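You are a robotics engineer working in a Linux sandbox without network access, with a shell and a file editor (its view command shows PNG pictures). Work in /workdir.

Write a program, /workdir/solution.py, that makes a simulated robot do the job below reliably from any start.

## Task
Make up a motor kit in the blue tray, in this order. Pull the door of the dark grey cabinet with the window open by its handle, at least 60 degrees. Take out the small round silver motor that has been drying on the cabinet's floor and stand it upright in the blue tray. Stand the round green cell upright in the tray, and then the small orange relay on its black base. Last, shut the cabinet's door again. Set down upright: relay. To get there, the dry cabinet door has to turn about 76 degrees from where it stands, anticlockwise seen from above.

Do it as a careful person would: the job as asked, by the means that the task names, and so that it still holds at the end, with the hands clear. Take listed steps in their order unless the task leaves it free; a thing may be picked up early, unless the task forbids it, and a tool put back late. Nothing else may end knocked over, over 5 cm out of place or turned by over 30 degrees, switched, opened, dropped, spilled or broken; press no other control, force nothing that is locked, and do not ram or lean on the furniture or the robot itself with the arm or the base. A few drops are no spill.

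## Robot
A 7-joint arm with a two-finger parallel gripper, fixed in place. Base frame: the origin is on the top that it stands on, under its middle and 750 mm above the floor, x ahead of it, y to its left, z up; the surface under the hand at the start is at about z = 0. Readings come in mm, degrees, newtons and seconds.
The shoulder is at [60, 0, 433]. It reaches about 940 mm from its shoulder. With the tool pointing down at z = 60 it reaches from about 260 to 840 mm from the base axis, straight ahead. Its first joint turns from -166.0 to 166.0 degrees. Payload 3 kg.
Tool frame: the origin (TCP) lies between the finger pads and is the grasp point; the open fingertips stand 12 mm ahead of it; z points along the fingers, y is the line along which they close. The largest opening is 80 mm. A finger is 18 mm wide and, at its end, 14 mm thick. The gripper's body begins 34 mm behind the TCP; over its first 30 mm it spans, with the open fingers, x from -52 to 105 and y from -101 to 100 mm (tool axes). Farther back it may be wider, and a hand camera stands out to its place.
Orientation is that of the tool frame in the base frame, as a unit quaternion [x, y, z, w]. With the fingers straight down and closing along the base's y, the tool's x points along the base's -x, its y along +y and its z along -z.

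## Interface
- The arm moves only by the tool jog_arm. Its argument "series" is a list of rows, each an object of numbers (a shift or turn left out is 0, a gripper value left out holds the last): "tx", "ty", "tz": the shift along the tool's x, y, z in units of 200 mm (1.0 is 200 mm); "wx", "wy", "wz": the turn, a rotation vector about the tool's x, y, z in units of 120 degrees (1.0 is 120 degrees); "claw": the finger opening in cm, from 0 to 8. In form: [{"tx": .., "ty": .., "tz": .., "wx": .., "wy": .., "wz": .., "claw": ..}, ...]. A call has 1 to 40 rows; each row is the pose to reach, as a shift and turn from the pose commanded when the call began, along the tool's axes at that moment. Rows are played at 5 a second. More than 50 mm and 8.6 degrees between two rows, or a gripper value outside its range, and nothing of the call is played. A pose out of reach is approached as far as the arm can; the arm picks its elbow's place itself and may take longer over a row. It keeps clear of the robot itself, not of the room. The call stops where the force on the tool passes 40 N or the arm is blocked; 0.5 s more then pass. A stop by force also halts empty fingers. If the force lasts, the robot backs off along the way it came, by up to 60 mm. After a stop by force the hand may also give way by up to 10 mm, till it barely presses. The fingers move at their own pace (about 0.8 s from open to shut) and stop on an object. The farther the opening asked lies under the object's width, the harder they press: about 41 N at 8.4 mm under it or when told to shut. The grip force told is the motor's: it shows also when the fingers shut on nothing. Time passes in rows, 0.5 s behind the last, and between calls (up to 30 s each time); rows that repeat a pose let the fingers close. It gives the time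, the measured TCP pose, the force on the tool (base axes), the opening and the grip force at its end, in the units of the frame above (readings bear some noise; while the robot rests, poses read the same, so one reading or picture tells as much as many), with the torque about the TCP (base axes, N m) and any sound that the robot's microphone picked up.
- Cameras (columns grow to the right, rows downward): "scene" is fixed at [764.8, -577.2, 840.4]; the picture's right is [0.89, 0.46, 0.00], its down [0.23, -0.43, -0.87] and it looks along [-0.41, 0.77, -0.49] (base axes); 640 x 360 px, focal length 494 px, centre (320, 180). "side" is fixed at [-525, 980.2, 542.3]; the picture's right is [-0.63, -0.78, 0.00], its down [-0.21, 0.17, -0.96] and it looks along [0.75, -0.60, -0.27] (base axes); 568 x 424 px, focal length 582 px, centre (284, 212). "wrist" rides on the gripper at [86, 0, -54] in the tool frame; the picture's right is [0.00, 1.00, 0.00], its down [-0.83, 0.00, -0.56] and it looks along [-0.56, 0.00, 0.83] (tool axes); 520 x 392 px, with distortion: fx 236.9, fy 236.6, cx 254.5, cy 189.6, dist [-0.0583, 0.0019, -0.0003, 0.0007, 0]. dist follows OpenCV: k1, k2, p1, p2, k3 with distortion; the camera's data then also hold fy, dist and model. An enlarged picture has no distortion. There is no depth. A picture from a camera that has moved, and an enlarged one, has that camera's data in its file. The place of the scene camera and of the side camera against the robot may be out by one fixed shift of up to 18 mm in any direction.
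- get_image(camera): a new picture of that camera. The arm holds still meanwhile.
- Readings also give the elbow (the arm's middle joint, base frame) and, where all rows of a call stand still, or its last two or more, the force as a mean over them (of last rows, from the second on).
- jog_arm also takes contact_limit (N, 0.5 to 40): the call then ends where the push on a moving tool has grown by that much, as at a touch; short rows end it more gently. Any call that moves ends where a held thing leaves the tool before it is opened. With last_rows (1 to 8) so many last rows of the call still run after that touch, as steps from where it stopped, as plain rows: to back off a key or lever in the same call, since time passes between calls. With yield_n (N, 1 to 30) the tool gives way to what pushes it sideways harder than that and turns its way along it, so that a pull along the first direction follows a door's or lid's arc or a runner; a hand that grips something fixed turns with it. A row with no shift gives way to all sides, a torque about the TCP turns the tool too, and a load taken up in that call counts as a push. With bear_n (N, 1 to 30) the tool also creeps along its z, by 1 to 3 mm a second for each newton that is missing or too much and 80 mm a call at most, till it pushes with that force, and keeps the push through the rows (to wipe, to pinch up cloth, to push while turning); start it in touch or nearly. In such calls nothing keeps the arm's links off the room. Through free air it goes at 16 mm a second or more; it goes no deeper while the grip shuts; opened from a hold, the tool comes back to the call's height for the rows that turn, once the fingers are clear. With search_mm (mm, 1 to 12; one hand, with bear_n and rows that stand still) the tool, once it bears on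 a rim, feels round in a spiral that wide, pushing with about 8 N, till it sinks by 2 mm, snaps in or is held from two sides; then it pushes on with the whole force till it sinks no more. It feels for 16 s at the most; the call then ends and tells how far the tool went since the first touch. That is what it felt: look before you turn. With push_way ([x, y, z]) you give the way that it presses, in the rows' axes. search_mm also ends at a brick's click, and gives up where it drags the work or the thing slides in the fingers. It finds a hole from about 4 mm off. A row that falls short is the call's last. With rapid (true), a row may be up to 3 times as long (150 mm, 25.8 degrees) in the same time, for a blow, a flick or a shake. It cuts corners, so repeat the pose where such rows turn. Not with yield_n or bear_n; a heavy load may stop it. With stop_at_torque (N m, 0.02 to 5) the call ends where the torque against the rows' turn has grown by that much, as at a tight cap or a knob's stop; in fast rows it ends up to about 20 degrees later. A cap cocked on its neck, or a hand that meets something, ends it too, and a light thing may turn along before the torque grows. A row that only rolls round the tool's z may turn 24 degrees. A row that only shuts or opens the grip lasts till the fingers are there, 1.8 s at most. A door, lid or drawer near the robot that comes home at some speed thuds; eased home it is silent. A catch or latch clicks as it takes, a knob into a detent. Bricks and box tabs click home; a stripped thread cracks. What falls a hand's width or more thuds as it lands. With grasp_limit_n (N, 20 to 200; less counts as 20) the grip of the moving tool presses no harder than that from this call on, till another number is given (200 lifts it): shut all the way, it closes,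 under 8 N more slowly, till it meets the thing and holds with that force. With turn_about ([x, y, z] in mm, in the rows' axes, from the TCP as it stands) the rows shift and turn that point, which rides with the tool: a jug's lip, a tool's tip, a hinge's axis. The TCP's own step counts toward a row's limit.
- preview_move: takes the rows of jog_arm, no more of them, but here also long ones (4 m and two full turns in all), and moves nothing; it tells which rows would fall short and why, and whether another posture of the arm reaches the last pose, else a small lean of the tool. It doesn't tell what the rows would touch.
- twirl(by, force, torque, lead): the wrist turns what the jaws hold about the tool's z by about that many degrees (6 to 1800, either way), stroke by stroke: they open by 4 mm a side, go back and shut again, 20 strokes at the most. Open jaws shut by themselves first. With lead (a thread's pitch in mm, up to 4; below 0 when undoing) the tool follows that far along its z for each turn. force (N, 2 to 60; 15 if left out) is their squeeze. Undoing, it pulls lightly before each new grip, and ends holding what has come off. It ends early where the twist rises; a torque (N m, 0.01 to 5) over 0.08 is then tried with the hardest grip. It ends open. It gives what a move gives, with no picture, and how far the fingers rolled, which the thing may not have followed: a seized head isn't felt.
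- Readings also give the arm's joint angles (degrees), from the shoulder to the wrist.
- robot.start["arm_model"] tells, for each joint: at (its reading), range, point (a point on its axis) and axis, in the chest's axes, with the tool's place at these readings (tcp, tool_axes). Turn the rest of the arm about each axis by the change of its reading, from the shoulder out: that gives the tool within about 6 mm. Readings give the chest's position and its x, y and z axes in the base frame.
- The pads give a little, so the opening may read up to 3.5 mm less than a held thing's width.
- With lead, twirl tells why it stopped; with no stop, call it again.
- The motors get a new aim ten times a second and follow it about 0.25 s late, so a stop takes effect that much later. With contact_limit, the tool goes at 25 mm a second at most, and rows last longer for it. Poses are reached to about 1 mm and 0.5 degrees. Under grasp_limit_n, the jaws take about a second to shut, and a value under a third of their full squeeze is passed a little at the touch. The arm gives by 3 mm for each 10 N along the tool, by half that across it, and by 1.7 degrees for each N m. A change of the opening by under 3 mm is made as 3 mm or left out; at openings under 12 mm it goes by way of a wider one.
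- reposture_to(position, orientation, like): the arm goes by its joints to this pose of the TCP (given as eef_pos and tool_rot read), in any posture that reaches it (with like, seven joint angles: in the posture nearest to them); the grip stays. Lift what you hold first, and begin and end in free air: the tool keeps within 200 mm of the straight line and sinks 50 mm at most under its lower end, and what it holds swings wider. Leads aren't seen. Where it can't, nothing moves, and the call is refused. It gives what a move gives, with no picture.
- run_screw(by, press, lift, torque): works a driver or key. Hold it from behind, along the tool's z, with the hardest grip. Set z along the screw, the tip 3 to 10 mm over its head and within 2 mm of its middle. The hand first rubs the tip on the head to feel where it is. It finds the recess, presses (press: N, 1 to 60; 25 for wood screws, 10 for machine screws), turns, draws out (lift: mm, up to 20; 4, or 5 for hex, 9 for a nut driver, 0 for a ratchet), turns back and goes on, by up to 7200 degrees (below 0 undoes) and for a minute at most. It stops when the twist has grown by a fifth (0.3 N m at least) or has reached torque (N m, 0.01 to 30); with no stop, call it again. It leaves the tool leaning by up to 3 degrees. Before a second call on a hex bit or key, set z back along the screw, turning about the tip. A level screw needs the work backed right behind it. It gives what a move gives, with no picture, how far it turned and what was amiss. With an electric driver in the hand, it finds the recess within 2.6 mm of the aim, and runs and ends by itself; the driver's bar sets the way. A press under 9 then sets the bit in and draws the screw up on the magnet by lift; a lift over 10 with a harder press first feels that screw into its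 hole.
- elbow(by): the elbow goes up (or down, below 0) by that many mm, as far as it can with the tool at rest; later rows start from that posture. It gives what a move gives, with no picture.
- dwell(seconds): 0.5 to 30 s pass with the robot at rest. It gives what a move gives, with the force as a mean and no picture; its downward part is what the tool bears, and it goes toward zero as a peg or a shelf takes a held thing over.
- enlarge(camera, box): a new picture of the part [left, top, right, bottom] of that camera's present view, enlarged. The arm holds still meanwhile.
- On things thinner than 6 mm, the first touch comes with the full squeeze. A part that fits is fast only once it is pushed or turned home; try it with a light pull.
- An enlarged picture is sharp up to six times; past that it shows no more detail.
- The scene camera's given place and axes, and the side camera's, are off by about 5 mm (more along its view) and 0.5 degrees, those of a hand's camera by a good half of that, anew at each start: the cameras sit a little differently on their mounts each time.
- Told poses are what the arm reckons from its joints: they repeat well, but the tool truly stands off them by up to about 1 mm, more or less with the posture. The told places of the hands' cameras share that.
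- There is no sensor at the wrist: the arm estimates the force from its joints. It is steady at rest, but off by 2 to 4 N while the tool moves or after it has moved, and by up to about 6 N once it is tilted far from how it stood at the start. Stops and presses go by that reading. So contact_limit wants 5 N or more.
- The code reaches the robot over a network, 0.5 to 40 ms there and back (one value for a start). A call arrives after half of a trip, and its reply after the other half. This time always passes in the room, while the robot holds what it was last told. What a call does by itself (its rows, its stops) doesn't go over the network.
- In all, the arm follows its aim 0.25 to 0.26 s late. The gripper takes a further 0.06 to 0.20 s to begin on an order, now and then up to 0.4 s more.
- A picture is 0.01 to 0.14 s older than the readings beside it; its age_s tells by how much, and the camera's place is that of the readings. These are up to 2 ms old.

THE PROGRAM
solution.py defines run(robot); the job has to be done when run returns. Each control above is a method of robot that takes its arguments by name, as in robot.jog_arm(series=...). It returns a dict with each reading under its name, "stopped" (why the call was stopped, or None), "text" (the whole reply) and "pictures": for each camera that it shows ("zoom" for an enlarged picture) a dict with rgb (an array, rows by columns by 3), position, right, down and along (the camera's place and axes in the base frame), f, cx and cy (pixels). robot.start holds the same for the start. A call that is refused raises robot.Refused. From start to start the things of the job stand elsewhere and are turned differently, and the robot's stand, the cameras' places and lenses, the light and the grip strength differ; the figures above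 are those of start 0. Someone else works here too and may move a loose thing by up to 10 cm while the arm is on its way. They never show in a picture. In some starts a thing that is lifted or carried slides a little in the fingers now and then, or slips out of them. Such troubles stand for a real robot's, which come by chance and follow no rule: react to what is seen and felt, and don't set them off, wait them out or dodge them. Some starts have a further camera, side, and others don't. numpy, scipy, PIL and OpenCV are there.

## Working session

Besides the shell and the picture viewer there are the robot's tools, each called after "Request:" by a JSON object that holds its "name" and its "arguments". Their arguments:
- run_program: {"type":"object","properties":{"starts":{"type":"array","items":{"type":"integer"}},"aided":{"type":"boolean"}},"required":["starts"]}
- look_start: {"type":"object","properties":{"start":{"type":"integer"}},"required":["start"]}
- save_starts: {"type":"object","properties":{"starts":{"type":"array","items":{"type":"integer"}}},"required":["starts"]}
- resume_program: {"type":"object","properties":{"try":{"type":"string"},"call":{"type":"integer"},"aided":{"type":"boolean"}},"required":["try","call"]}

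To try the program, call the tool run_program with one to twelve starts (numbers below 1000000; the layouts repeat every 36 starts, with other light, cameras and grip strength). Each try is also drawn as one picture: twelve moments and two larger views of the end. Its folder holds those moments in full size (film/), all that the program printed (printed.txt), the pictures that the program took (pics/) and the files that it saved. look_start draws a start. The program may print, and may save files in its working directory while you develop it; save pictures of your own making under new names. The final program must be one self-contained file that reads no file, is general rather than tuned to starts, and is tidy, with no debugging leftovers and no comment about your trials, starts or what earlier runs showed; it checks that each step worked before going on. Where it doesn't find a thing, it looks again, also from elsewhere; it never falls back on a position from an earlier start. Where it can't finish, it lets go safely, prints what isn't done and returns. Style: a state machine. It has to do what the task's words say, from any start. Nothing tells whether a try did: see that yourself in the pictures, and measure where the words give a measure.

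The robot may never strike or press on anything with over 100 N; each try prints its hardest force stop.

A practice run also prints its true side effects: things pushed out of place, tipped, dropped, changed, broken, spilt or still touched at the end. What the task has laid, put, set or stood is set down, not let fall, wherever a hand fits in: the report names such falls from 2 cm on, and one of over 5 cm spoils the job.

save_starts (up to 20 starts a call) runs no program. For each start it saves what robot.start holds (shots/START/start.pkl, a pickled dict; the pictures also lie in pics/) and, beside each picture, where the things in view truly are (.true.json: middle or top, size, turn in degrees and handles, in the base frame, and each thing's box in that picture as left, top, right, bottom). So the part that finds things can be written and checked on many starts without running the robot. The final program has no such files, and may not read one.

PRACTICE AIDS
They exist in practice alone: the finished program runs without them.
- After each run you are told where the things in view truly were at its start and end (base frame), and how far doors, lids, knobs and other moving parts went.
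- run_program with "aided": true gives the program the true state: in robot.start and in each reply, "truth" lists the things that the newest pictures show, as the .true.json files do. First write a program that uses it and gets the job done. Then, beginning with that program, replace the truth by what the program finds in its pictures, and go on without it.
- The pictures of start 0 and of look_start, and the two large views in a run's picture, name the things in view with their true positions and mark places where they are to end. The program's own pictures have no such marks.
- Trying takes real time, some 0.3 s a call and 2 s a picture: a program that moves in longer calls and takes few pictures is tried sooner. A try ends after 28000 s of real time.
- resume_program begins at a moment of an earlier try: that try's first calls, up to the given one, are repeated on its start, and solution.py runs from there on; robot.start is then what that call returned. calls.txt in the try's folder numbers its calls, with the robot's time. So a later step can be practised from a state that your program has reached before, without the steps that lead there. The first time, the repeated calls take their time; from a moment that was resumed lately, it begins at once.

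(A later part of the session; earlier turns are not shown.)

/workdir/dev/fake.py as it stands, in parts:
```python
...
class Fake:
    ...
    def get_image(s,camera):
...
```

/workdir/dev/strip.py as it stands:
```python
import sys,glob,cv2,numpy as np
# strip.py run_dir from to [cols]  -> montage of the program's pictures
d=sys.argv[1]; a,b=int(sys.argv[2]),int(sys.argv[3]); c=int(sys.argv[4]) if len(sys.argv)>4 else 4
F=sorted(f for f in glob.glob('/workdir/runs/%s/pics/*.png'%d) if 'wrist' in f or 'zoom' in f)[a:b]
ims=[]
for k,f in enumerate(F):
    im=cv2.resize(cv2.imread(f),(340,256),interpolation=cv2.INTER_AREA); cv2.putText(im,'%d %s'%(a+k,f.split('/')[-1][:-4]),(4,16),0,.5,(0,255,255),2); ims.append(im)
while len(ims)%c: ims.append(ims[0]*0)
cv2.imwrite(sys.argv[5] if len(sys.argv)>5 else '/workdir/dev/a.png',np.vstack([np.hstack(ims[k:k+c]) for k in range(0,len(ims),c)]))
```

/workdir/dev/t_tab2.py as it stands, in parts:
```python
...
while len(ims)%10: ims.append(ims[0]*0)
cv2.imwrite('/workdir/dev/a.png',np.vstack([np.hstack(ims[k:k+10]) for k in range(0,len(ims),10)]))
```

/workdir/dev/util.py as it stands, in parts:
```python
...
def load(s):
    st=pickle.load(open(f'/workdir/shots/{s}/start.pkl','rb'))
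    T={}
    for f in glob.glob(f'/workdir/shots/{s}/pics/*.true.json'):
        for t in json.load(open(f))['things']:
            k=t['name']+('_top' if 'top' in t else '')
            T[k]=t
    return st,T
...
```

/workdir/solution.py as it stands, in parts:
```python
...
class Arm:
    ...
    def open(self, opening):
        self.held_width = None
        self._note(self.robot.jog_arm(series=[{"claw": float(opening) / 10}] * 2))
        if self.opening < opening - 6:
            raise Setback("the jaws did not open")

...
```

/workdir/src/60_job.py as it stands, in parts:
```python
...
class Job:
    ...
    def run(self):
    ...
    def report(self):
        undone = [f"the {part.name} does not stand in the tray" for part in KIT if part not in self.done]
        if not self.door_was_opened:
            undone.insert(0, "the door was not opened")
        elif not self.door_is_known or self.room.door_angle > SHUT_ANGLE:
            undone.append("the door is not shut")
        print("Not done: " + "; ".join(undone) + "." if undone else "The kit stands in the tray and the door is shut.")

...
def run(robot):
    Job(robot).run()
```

Request:
{"name": "resume_program", "arguments": {"try": "031_start98873", "call": 55, "aided": true}}

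```text
start 98873: the program ran to its end; ended at 176 s after 1 calls; force stops 0; side effects: damp motor is still touched; picture: runs/032_start98873/film.png
truly, at the start (base frame, mm): dry cabinet door middle [515.0, -575.0, 250.0], turned to 0.0 degrees (shut 0.0, open 92.0); damp motor middle [573.0, -573.0, 125.0], turned 135.0 degrees; blue board tray top [378.0, -373.0, 3.0], turned -103.0 degrees; cell with a tab middle [154.0, -506.0, 25.0], turned -66.0 degrees; open relay middle [212.0, -177.0, 13.0], turned 130.0 degrees
truly, at the end (base frame, mm): dry cabinet door middle [294.0, -546.0, 250.0], turned to 76.0 degrees (shut 0.0, open 92.0); damp motor middle [356.0, -398.0, 113.0], turned 41.0 degrees; blue board tray top [378.0, -373.0, 3.0], turned -103.0 degrees; cell with a tab middle [154.0, -506.0, 25.0], turned -66.0 degrees; open relay middle [212.0, -177.0, 13.0], turned 130.0 degrees; blue board tray middle [378.0, -373.0, 15.0], turned -103.0 degrees; salvage board middle [262.0, -488.0, 7.0], turned 135.0 degrees; amplifier board middle [339.0, -566.0, 7.0], turned 135.0 degrees; power resistor middle [187.0, -413.0, 5.0], turned 131.0 degrees; washed board middle [191.0, -559.0, 1.0], turned 135.0 degrees; dry cabinet power switch middle [614.0, -480.0, 45.0], turned to -7.0 degrees (shut -7.0, open 7.0); sleeved cell pack middle [276.0, -643.0, 10.0], turned 135.0 degrees; test jig clamp lid middle [47.0, -377.0, 55.0], turned to -0.0 degrees (shut 0.0, open 100.0); test jig middle [42.0, -382.0, 20.0], turned 135.0 degrees; hot air station heat knob middle [105.0, -640.0, 60.0], turned to 0.0 degrees (shut 0.0, open 120.0); hot air station power switch middle [158.0, -700.0, 40.0], turned to -7.0 degrees (shut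 -7.0, open 7.0)
truly, parts that move: dry cabinet door turns from 0 (shut) to 92 (open) degrees: 0 at the start, 0 to 76 on the way, 76 at the end; dry cabinet power switch turns from -7 (shut) to 7 (open) degrees: -7 at the start, -7 to -7 on the way, -7 at the end; hot air station heat knob turns from 0 (shut) to 120 (open) degrees: 0 at the start, 0 to 0 on the way, 0 at the end; test jig clamp lid turns from 0 (shut) to 100 (open) degrees: -0 at the start, -0 to -0 on the way, -0 at the end; power supply power switch turns from -7 (shut) to 7 (open) degrees: -7 at the start, -7 to -7 on the way, -7 at the end; power supply voltage knob turns from 0 (shut) to 180 (open) degrees: 0 at the start, 0 to 0 on the way, 0 at the end; hot air station power switch turns from -7 (shut) to 7 (open) degrees: -7 at the start, -7 to -7 on the way, -7 at the end; soldering station heat knob turns from 0 (shut) to 120 (open) degrees: 0 at the start, 0 to 0 on the way, 0 at the end
time: 176.0
eef_pos: [359.4, -395.0, 123.1]
tool_rot: [-0.007, 0.968, -0.108, -0.226]
contact_force: [-1.0, 0.6, -0.5]
ft_torque: [-0.05, 0.1, -0.05]
opening: 25.9
grasp_force: 43.0
joint angles: [-32.6, 31.5, -14.0, 127.6, -35.0, 36.7, -15.2]
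elbow: [245.9, -143.2, 660.9]
chest position: [0.0, 0.1, 433.1]
chest axes: [[1.0, 0.0, 0.0], [0.0, 1.0, 0.0], [0.0, 0.0, 1.0]]
lean 29.0145538878452 [[-0.9, -0.06, -0.44], [0.04, 0.98, -0.21], [0.44, -0.21, -0.87]]
{'name': 'damp motor', 'centre': [356.0, -398.0, 113.0], 'size': [27.0, 27.0, 49.0], 'yaw': 41.0, 'tilt': 26, 'foot_top_z': [83.0, 144.0]} in tool [-1.5 -0.6 11. ]
```

Request:
{"name": "resume_program", "arguments": {"try": "031_start98873", "call": 56, "aided": true}}

```text
start 98873: the program ran to its end; ended at 178 s after 1 calls; force stops 0; side effects: damp motor tipped; damp motor was dropped, not set down; damp motor was let fall 10 cm into its place; picture: runs/033_start98873/film.png
truly, at the start (base frame, mm): dry cabinet door middle [515.0, -575.0, 250.0], turned to 0.0 degrees (shut 0.0, open 92.0); damp motor middle [573.0, -573.0, 125.0], turned 135.0 degrees; blue board tray top [378.0, -373.0, 3.0], turned -103.0 degrees; cell with a tab middle [154.0, -506.0, 25.0], turned -66.0 degrees; open relay middle [212.0, -177.0, 13.0], turned 130.0 degrees
truly, at the end (base frame, mm): dry cabinet door middle [294.0, -546.0, 250.0], turned to 76.0 degrees (shut 0.0, open 92.0); damp motor middle [420.0, -329.0, 18.0], turned -73.0 degrees; blue board tray top [383.0, -369.0, 3.0], turned -104.0 degrees; cell with a tab middle [154.0, -506.0, 25.0], turned -66.0 degrees; open relay middle [212.0, -177.0, 13.0], turned 130.0 degrees; blue board tray middle [383.0, -369.0, 15.0], turned -104.0 degrees; salvage board middle [262.0, -488.0, 7.0], turned 135.0 degrees; amplifier board middle [339.0, -566.0, 7.0], turned 135.0 degrees; power resistor middle [187.0, -413.0, 5.0], turned 131.0 degrees; dry cabinet power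 switch middle [614.0, -480.0, 45.0], turned to -7.0 degrees (shut -7.0, open 7.0); washed board middle [191.0, -559.0, 1.0], turned 135.0 degrees; sleeved cell pack middle [276.0, -643.0, 10.0], turned 135.0 degrees; test jig clamp lid middle [47.0, -377.0, 55.0], turned to -0.0 degrees (shut 0.0, open 100.0); test jig middle [42.0, -382.0, 20.0], turned 135.0 degrees; hot air station heat knob middle [105.0, -640.0, 60.0], turned to 0.0 degrees (shut 0.0, open 120.0); hot air station power switch middle [158.0, -700.0, 40.0], turned to -7.0 degrees (shut -7.0, open 7.0)
truly, parts that move: dry cabinet door turns from 0 (shut) to 92 (open) degrees: 0 at the start, 0 to 76 on the way, 76 at the end; dry cabinet power switch turns from -7 (shut) to 7 (open) degrees: -7 at the start, -7 to -7 on the way, -7 at the end; test jig clamp lid turns from 0 (shut) to 100 (open) degrees: -0 at the start, -0 to -0 on the way, -0 at the end; hot air station heat knob turns from 0 (shut) to 120 (open) degrees: 0 at the start, 0 to 0 on the way, 0 at the end; hot air station power switch turns from -7 (shut) to 7 (open) degrees: -7 at the start, -7 to -7 on the way, -7 at the end
time: 177.6
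eef_pos: [375.1, -388.2, 141.4]
tool_rot: [0.191, 0.969, -0.045, -0.148]
contact_force: [-1.8, 1.2, 2.8]
ft_torque: [-0.32, -0.28, -0.02]
opening: 0.0
grasp_force: 21.5
joint angles: [-31.2, 28.7, -16.0, 128.1, -10.8, 35.7, -14.4]
elbow: [236.9, -134.2, 671.9]
chest position: [0.0, 0.1, 433.1]
chest axes: [[1.0, 0.0, 0.0], [0.0, 1.0, 0.0], [0.0, 0.0, 1.0]]
heard: thud
stopped: the held thing left the tool; the commanded pose is now the measured one
lean 17.803282386030816 [[-0.88, 0.36, -0.3], [0.38, 0.92, -0.03], [0.27, -0.14, -0.95]]
{'name': 'damp motor', 'centre': [421.0, -328.0, 19.0], 'size': [27.0, 27.0, 49.0], 'yaw': -69.0, 'tilt': 100, 'foot_top_z': [-4.0, 42.0]} in tool [-50.5  89.6 100.7]
```

```bash
cd /workdir && cp old/solution_030.py solution.py; python - <<'EOF'
import json,numpy as np
for n in ('060','067','075'):
    d=json.load(open(f'/workdir/runs/031_start98873/pics/{n}_wrist.json')); print(n,d['position'],d['right'],d['along'])
EOF
```

```text
060 [576.3, -620.7, 237.4] [-0.9397, -0.3421, -0.0018] [0.0932, -0.2508, -0.9636]
067 [366.7, -432.0, 174.9] [-0.9759, 0.218, 0.0015] [-0.0605, -0.2643, -0.9625]
075 [279.9, -290.7, 307.8] [0.7201, 0.6939, 0.0016] [0.4212, -0.4353, -0.7958]
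```

```bash
cd /workdir
cat > dev/slips.py <<'EOF'
import sys,glob,cv2,numpy as np
# slips.py run... : for each run, the first wrist picture after each loss (jaws shut on nothing)
import json,os
ims=[]
for d in sys.argv[1:]:
    F=sorted(glob.glob('/workdir/runs/%s/pics/*_wrist.png'%d)); last=False
    for f in F[1:]:
        im=cv2.imread(f); c=im[255:285,247:263].mean(); shut=c<62 and im[255:285,235:275].mean()<70 and im[330:360,245:265].mean()>0
        if shut and not last:
            im=cv2.resize(im,(340,256),interpolation=cv2.INTER_AREA); cv2.putText(im,d.replace('_start',' ')+' '+f.split('/')[-1][:3],(4,16),0,.55,(0,255,255),2); ims.append(im)
        last=shut
c=6
while len(ims)%c: ims.append(ims[0]*0)
cv2.imwrite('/workdir/dev/a.png',np.vstack([np.hstack(ims[k:k+c]) for k in range(0,len(ims),c)])); print(len(ims))
EOF
R=$(grep -l "carry: what the jaws" runs/02[245]_*/printed.txt runs/03[01]_*/printed.txt | cut -d/ -f2); echo $R; python dev/slips.py $R
```

```text
022_start21610 022_start32415 022_start36016 022_start43218 024_start2217 024_start3807 025_start9394 025_start9729 030_start54023 030_start56695 030_start63342 031_start103311 031_start98873
54
```

View /workdir/dev/a.png

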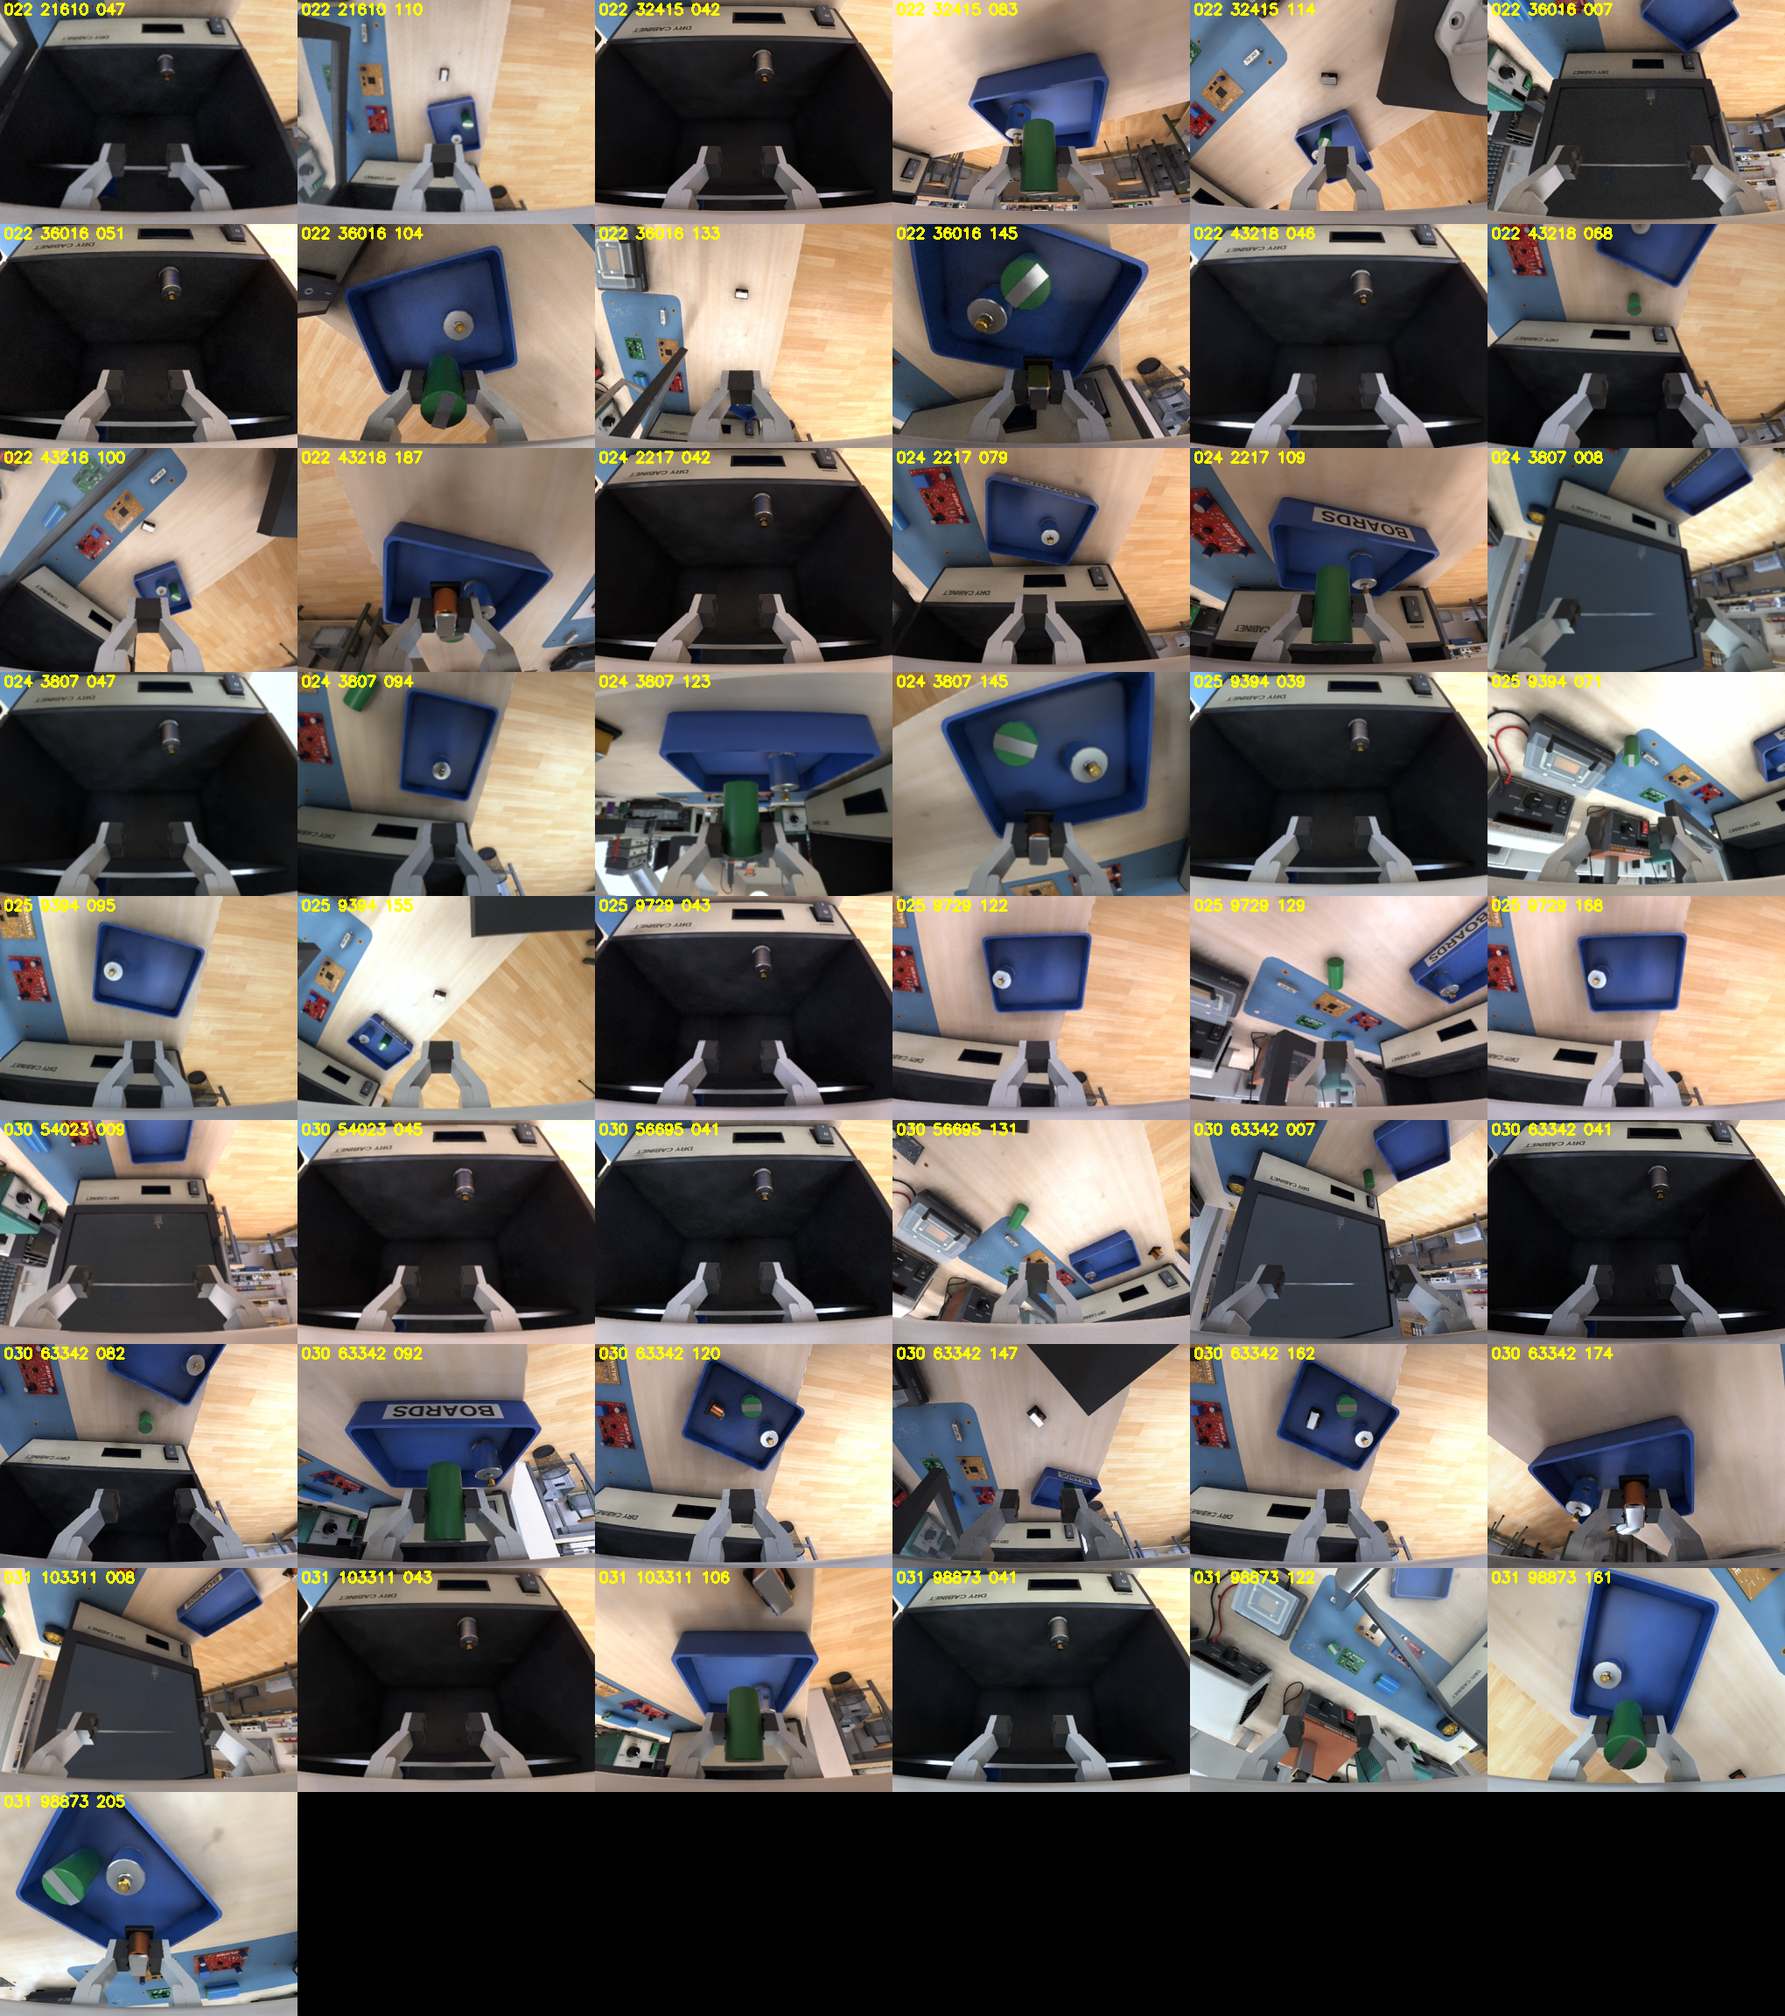

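```bash
cd /workdir && cat > solution.py <<'EOF'
import numpy as np
from scipy.spatial.transform import Rotation
def run(robot):
    r=robot.start; print(r['eef_pos'],r['opening'],r['contact_force'],r['stopped'],[l for l in r['text'].split('\n') if 'heard' in l])
    R=Rotation.from_quat(r['tool_rot']).as_matrix(); print('lean',np.degrees(np.arccos(-R[2,2])))
    p=robot.get_image(camera='wrist')
    for t in p.get('truth',[]):
        if 'motor' in t['name']: print(t, 'in tool', ((np.array(t['centre'])-r['eef_pos'])@R).round(1))
EOF
```

```text
(no output)
```

Request:
{"name": "resume_program", "arguments": {"try": "031_start98873", "call": 86, "aided": true}}

```text
start 98873: the program ran to its end; ended at 271 s after 1 calls; force stops 0; side effects: damp motor is still touched; damp motor was dropped, not set down; damp motor was let fall 6 cm into its place; picture: runs/034_start98873/film.png
truly, at the start (base frame, mm): dry cabinet door middle [515.0, -575.0, 250.0], turned to 0.0 degrees (shut 0.0, open 92.0); damp motor middle [573.0, -573.0, 125.0], turned 135.0 degrees; blue board tray top [378.0, -373.0, 3.0], turned -103.0 degrees; cell with a tab middle [154.0, -506.0, 25.0], turned -66.0 degrees; open relay middle [212.0, -177.0, 13.0], turned 130.0 degrees
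truly, at the end (base frame, mm): dry cabinet door middle [294.0, -546.0, 250.0], turned to 76.0 degrees (shut 0.0, open 92.0); damp motor middle [414.0, -358.0, 74.0], turned -176.0 degrees; blue board tray top [383.0, -369.0, 3.0], turned -104.0 degrees; cell with a tab middle [154.0, -506.0, 25.0], turned -66.0 degrees; open relay middle [212.0, -177.0, 13.0], turned 130.0 degrees; blue board tray middle [383.0, -369.0, 15.0], turned -104.0 degrees; salvage board middle [262.0, -488.0, 7.0], turned 135.0 degrees; dry cabinet power switch middle [614.0, -480.0, 45.0], turned to -7.0 degrees (shut -7.0, open 7.0); amplifier board middle [339.0, -566.0, 7.0], turned 135.0 degrees; power resistor middle [187.0, -413.0, 5.0], turned 131.0 degrees; washed board middle [191.0, -559.0, 1.0], turned 135.0 degrees; sleeved cell pack middle [276.0, -643.0, 10.0], turned 135.0 degrees; test jig clamp lid middle [47.0, -377.0, 55.0], turned to -0.0 degrees (shut 0.0, open 100.0); test jig middle [42.0, -382.0, 20.0], turned 135.0 degrees; dry cabinet middle [619.0, -682.0, 200.0], turned -135.0 degrees; hot air station heat knob middle [105.0, -640.0, 60.0], turned to 0.0 degrees (shut 0.0, open 120.0)
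truly, parts that move: dry cabinet door turns from 0 (shut) to 92 (open) degrees: 0 at the start, 0 to 76 on the way, 76 at the end; dry cabinet power switch turns from -7 (shut) to 7 (open) degrees: -7 at the start, -7 to -7 on the way, -7 at the end; test jig clamp lid turns from 0 (shut) to 100 (open) degrees: -0 at the start, -0 to -0 on the way, -0 at the end; hot air station heat knob turns from 0 (shut) to 120 (open) degrees: 0 at the start, 0 to 0 on the way, 0 at the end; hot air station power switch turns from -7 (shut) to 7 (open) degrees: -7 at the start, -7 to -7 on the way, -7 at the end
[419.0, -357.7, 84.2] 25.9 [-4.0, -1.8, -1.5] None []
lean 70.11241074522903
{'name': 'damp motor', 'centre': [414.0, -358.0, 74.0], 'size': [27.0, 27.0, 49.0], 'yaw': -176.0, 'tilt': 1, 'foot_top_z': [50.0, 99.0]} in tool [-7.9 -0.1  8.2]
```

Request:
{"name": "resume_program", "arguments": {"try": "031_start98873", "call": 91, "aided": true}}

```text
start 98873: the program ran to its end; ended at 284 s after 1 calls; force stops 0; side effects: damp motor was dropped, not set down; damp motor was let fall 6 cm into its place; picture: runs/035_start98873/film.png
truly, at the start (base frame, mm): dry cabinet door middle [515.0, -575.0, 250.0], turned to 0.0 degrees (shut 0.0, open 92.0); damp motor middle [573.0, -573.0, 125.0], turned 135.0 degrees; blue board tray top [378.0, -373.0, 3.0], turned -103.0 degrees; cell with a tab middle [154.0, -506.0, 25.0], turned -66.0 degrees; open relay middle [212.0, -177.0, 13.0], turned 130.0 degrees
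truly, at the end (base frame, mm): dry cabinet door middle [294.0, -546.0, 250.0], turned to 76.0 degrees (shut 0.0, open 92.0); damp motor middle [414.0, -357.0, 28.0], turned -176.0 degrees; blue board tray top [383.0, -369.0, 3.0], turned -104.0 degrees; cell with a tab middle [154.0, -506.0, 25.0], turned -66.0 degrees; open relay middle [212.0, -177.0, 13.0], turned 130.0 degrees; blue board tray middle [383.0, -369.0, 15.0], turned -104.0 degrees; dry cabinet power switch middle [614.0, -480.0, 45.0], turned to -7.0 degrees (shut -7.0, open 7.0); salvage board middle [262.0, -488.0, 7.0], turned 135.0 degrees; amplifier board middle [339.0, -566.0, 7.0], turned 135.0 degrees; power resistor middle [187.0, -413.0, 5.0], turned 131.0 degrees; washed board middle [191.0, -559.0, 1.0], turned 135.0 degrees; sleeved cell pack middle [276.0, -643.0, 10.0], turned 135.0 degrees; dry cabinet middle [619.0, -682.0, 200.0], turned -135.0 degrees; test jig clamp lid middle [47.0, -377.0, 55.0], turned to -0.0 degrees (shut 0.0, open 100.0); test jig middle [42.0, -382.0, 20.0], turned 135.0 degrees; circuit board middle [689.0, -654.0, 285.0], turned -135.0 degrees
truly, parts that move: dry cabinet door turns from 0 (shut) to 92 (open) degrees: 0 at the start, 0 to 76 on the way, 76 at the end; dry cabinet power switch turns from -7 (shut) to 7 (open) degrees: -7 at the start, -7 to -7 on the way, -7 at the end; test jig clamp lid turns from 0 (shut) to 100 (open) degrees: -0 at the start, -0 to -0 on the way, -0 at the end; hot air station heat knob turns from 0 (shut) to 120 (open) degrees: 0 at the start, 0 to 0 on the way, 0 at the end
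[456.5, -355.2, 80.6] 41.0 [-4.4, -1.7, 0.4] None []
lean 70.04850906384817
{'name': 'damp motor', 'centre': [414.0, -357.0, 28.0], 'size': [27.0, 27.0, 49.0], 'yaw': -176.0, 'tilt': 0, 'foot_top_z': [3.0, 52.0]} in tool [-34.9  -0.   57.9]
```

```bash
cd /workdir && cp old/solution_030.py solution.py
```

```text
(no output)
```

```bash
cd /workdir
cat > dev/hover.py <<'EOF'
# hover pictures (part in hand over the tray) of clean runs, found by the call pattern
import glob,json,os,numpy as np
def hovers(runs):
    out=[]
    for d in runs:
        C=[l.split() for l in open(d+'/calls.txt')]; C=[(int(c[0]),float(c[1]),c[3]) for c in C]
        P=sorted(f for f in glob.glob(d+'/pics/*_wrist.png') if not f.endswith('000_wrist.png')); G=[i for i,c in enumerate(C) if c[2]=='get_image']
        if len(P)!=len(G): print('mismatch',d); continue
        for k in range(1,len(G)):
            seq=[c[2][0] for c in C[G[k-1]+1:G[k]]]; s=''.join(seq)
            if s.startswith('jjj') and (s=='jjjj' or s=='jjjjj' or set(s[3:])=={'r'}) and 1.0<C[G[k-1]+2][1]-C[G[k-1]+1][1]<1.9 and C[G[k-1]+3][1]-C[G[k-1]+2][1]>1.7 and G[k]+1<len(C):
                out.append((d,P[k],C[G[k]+1][2][0],s))
    return out
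RUNS=sorted(d for p in ('021','022','024','025','030','031') for d in glob.glob('/workdir/runs/%s_*'%p))
if __name__=='__main__':
    H=hovers(RUNS); print(len(RUNS),len(H)); print([(d.split('/')[-1],os.path.basename(p)[:3],s) for d,p,n,s in H if n=='r'])
EOF
python dev/hover.py; python dev/strip.py 031_start103311 7 19 4
```

```text
72 218
[('021_start100', '067', 'jjjj'), ('021_start83', '110', 'jjjjj'), ('021_start91', '056', 'jjjj'), ('022_start18009', '065', 'jjjj'), ('025_start10108', '081', 'jjjjj'), ('025_start9394', '052', 'jjjj'), ('025_start9394', '122', 'jjjjj'), ('025_start9729', '068', 'jjjj'), ('030_start56695', '065', 'jjjj'), ('031_start103311', '072', 'jjjj'), ('031_start94435', '084', 'jjjrrrrrrrrrrrr'), ('031_start98873', '067', 'jjjj')]
```

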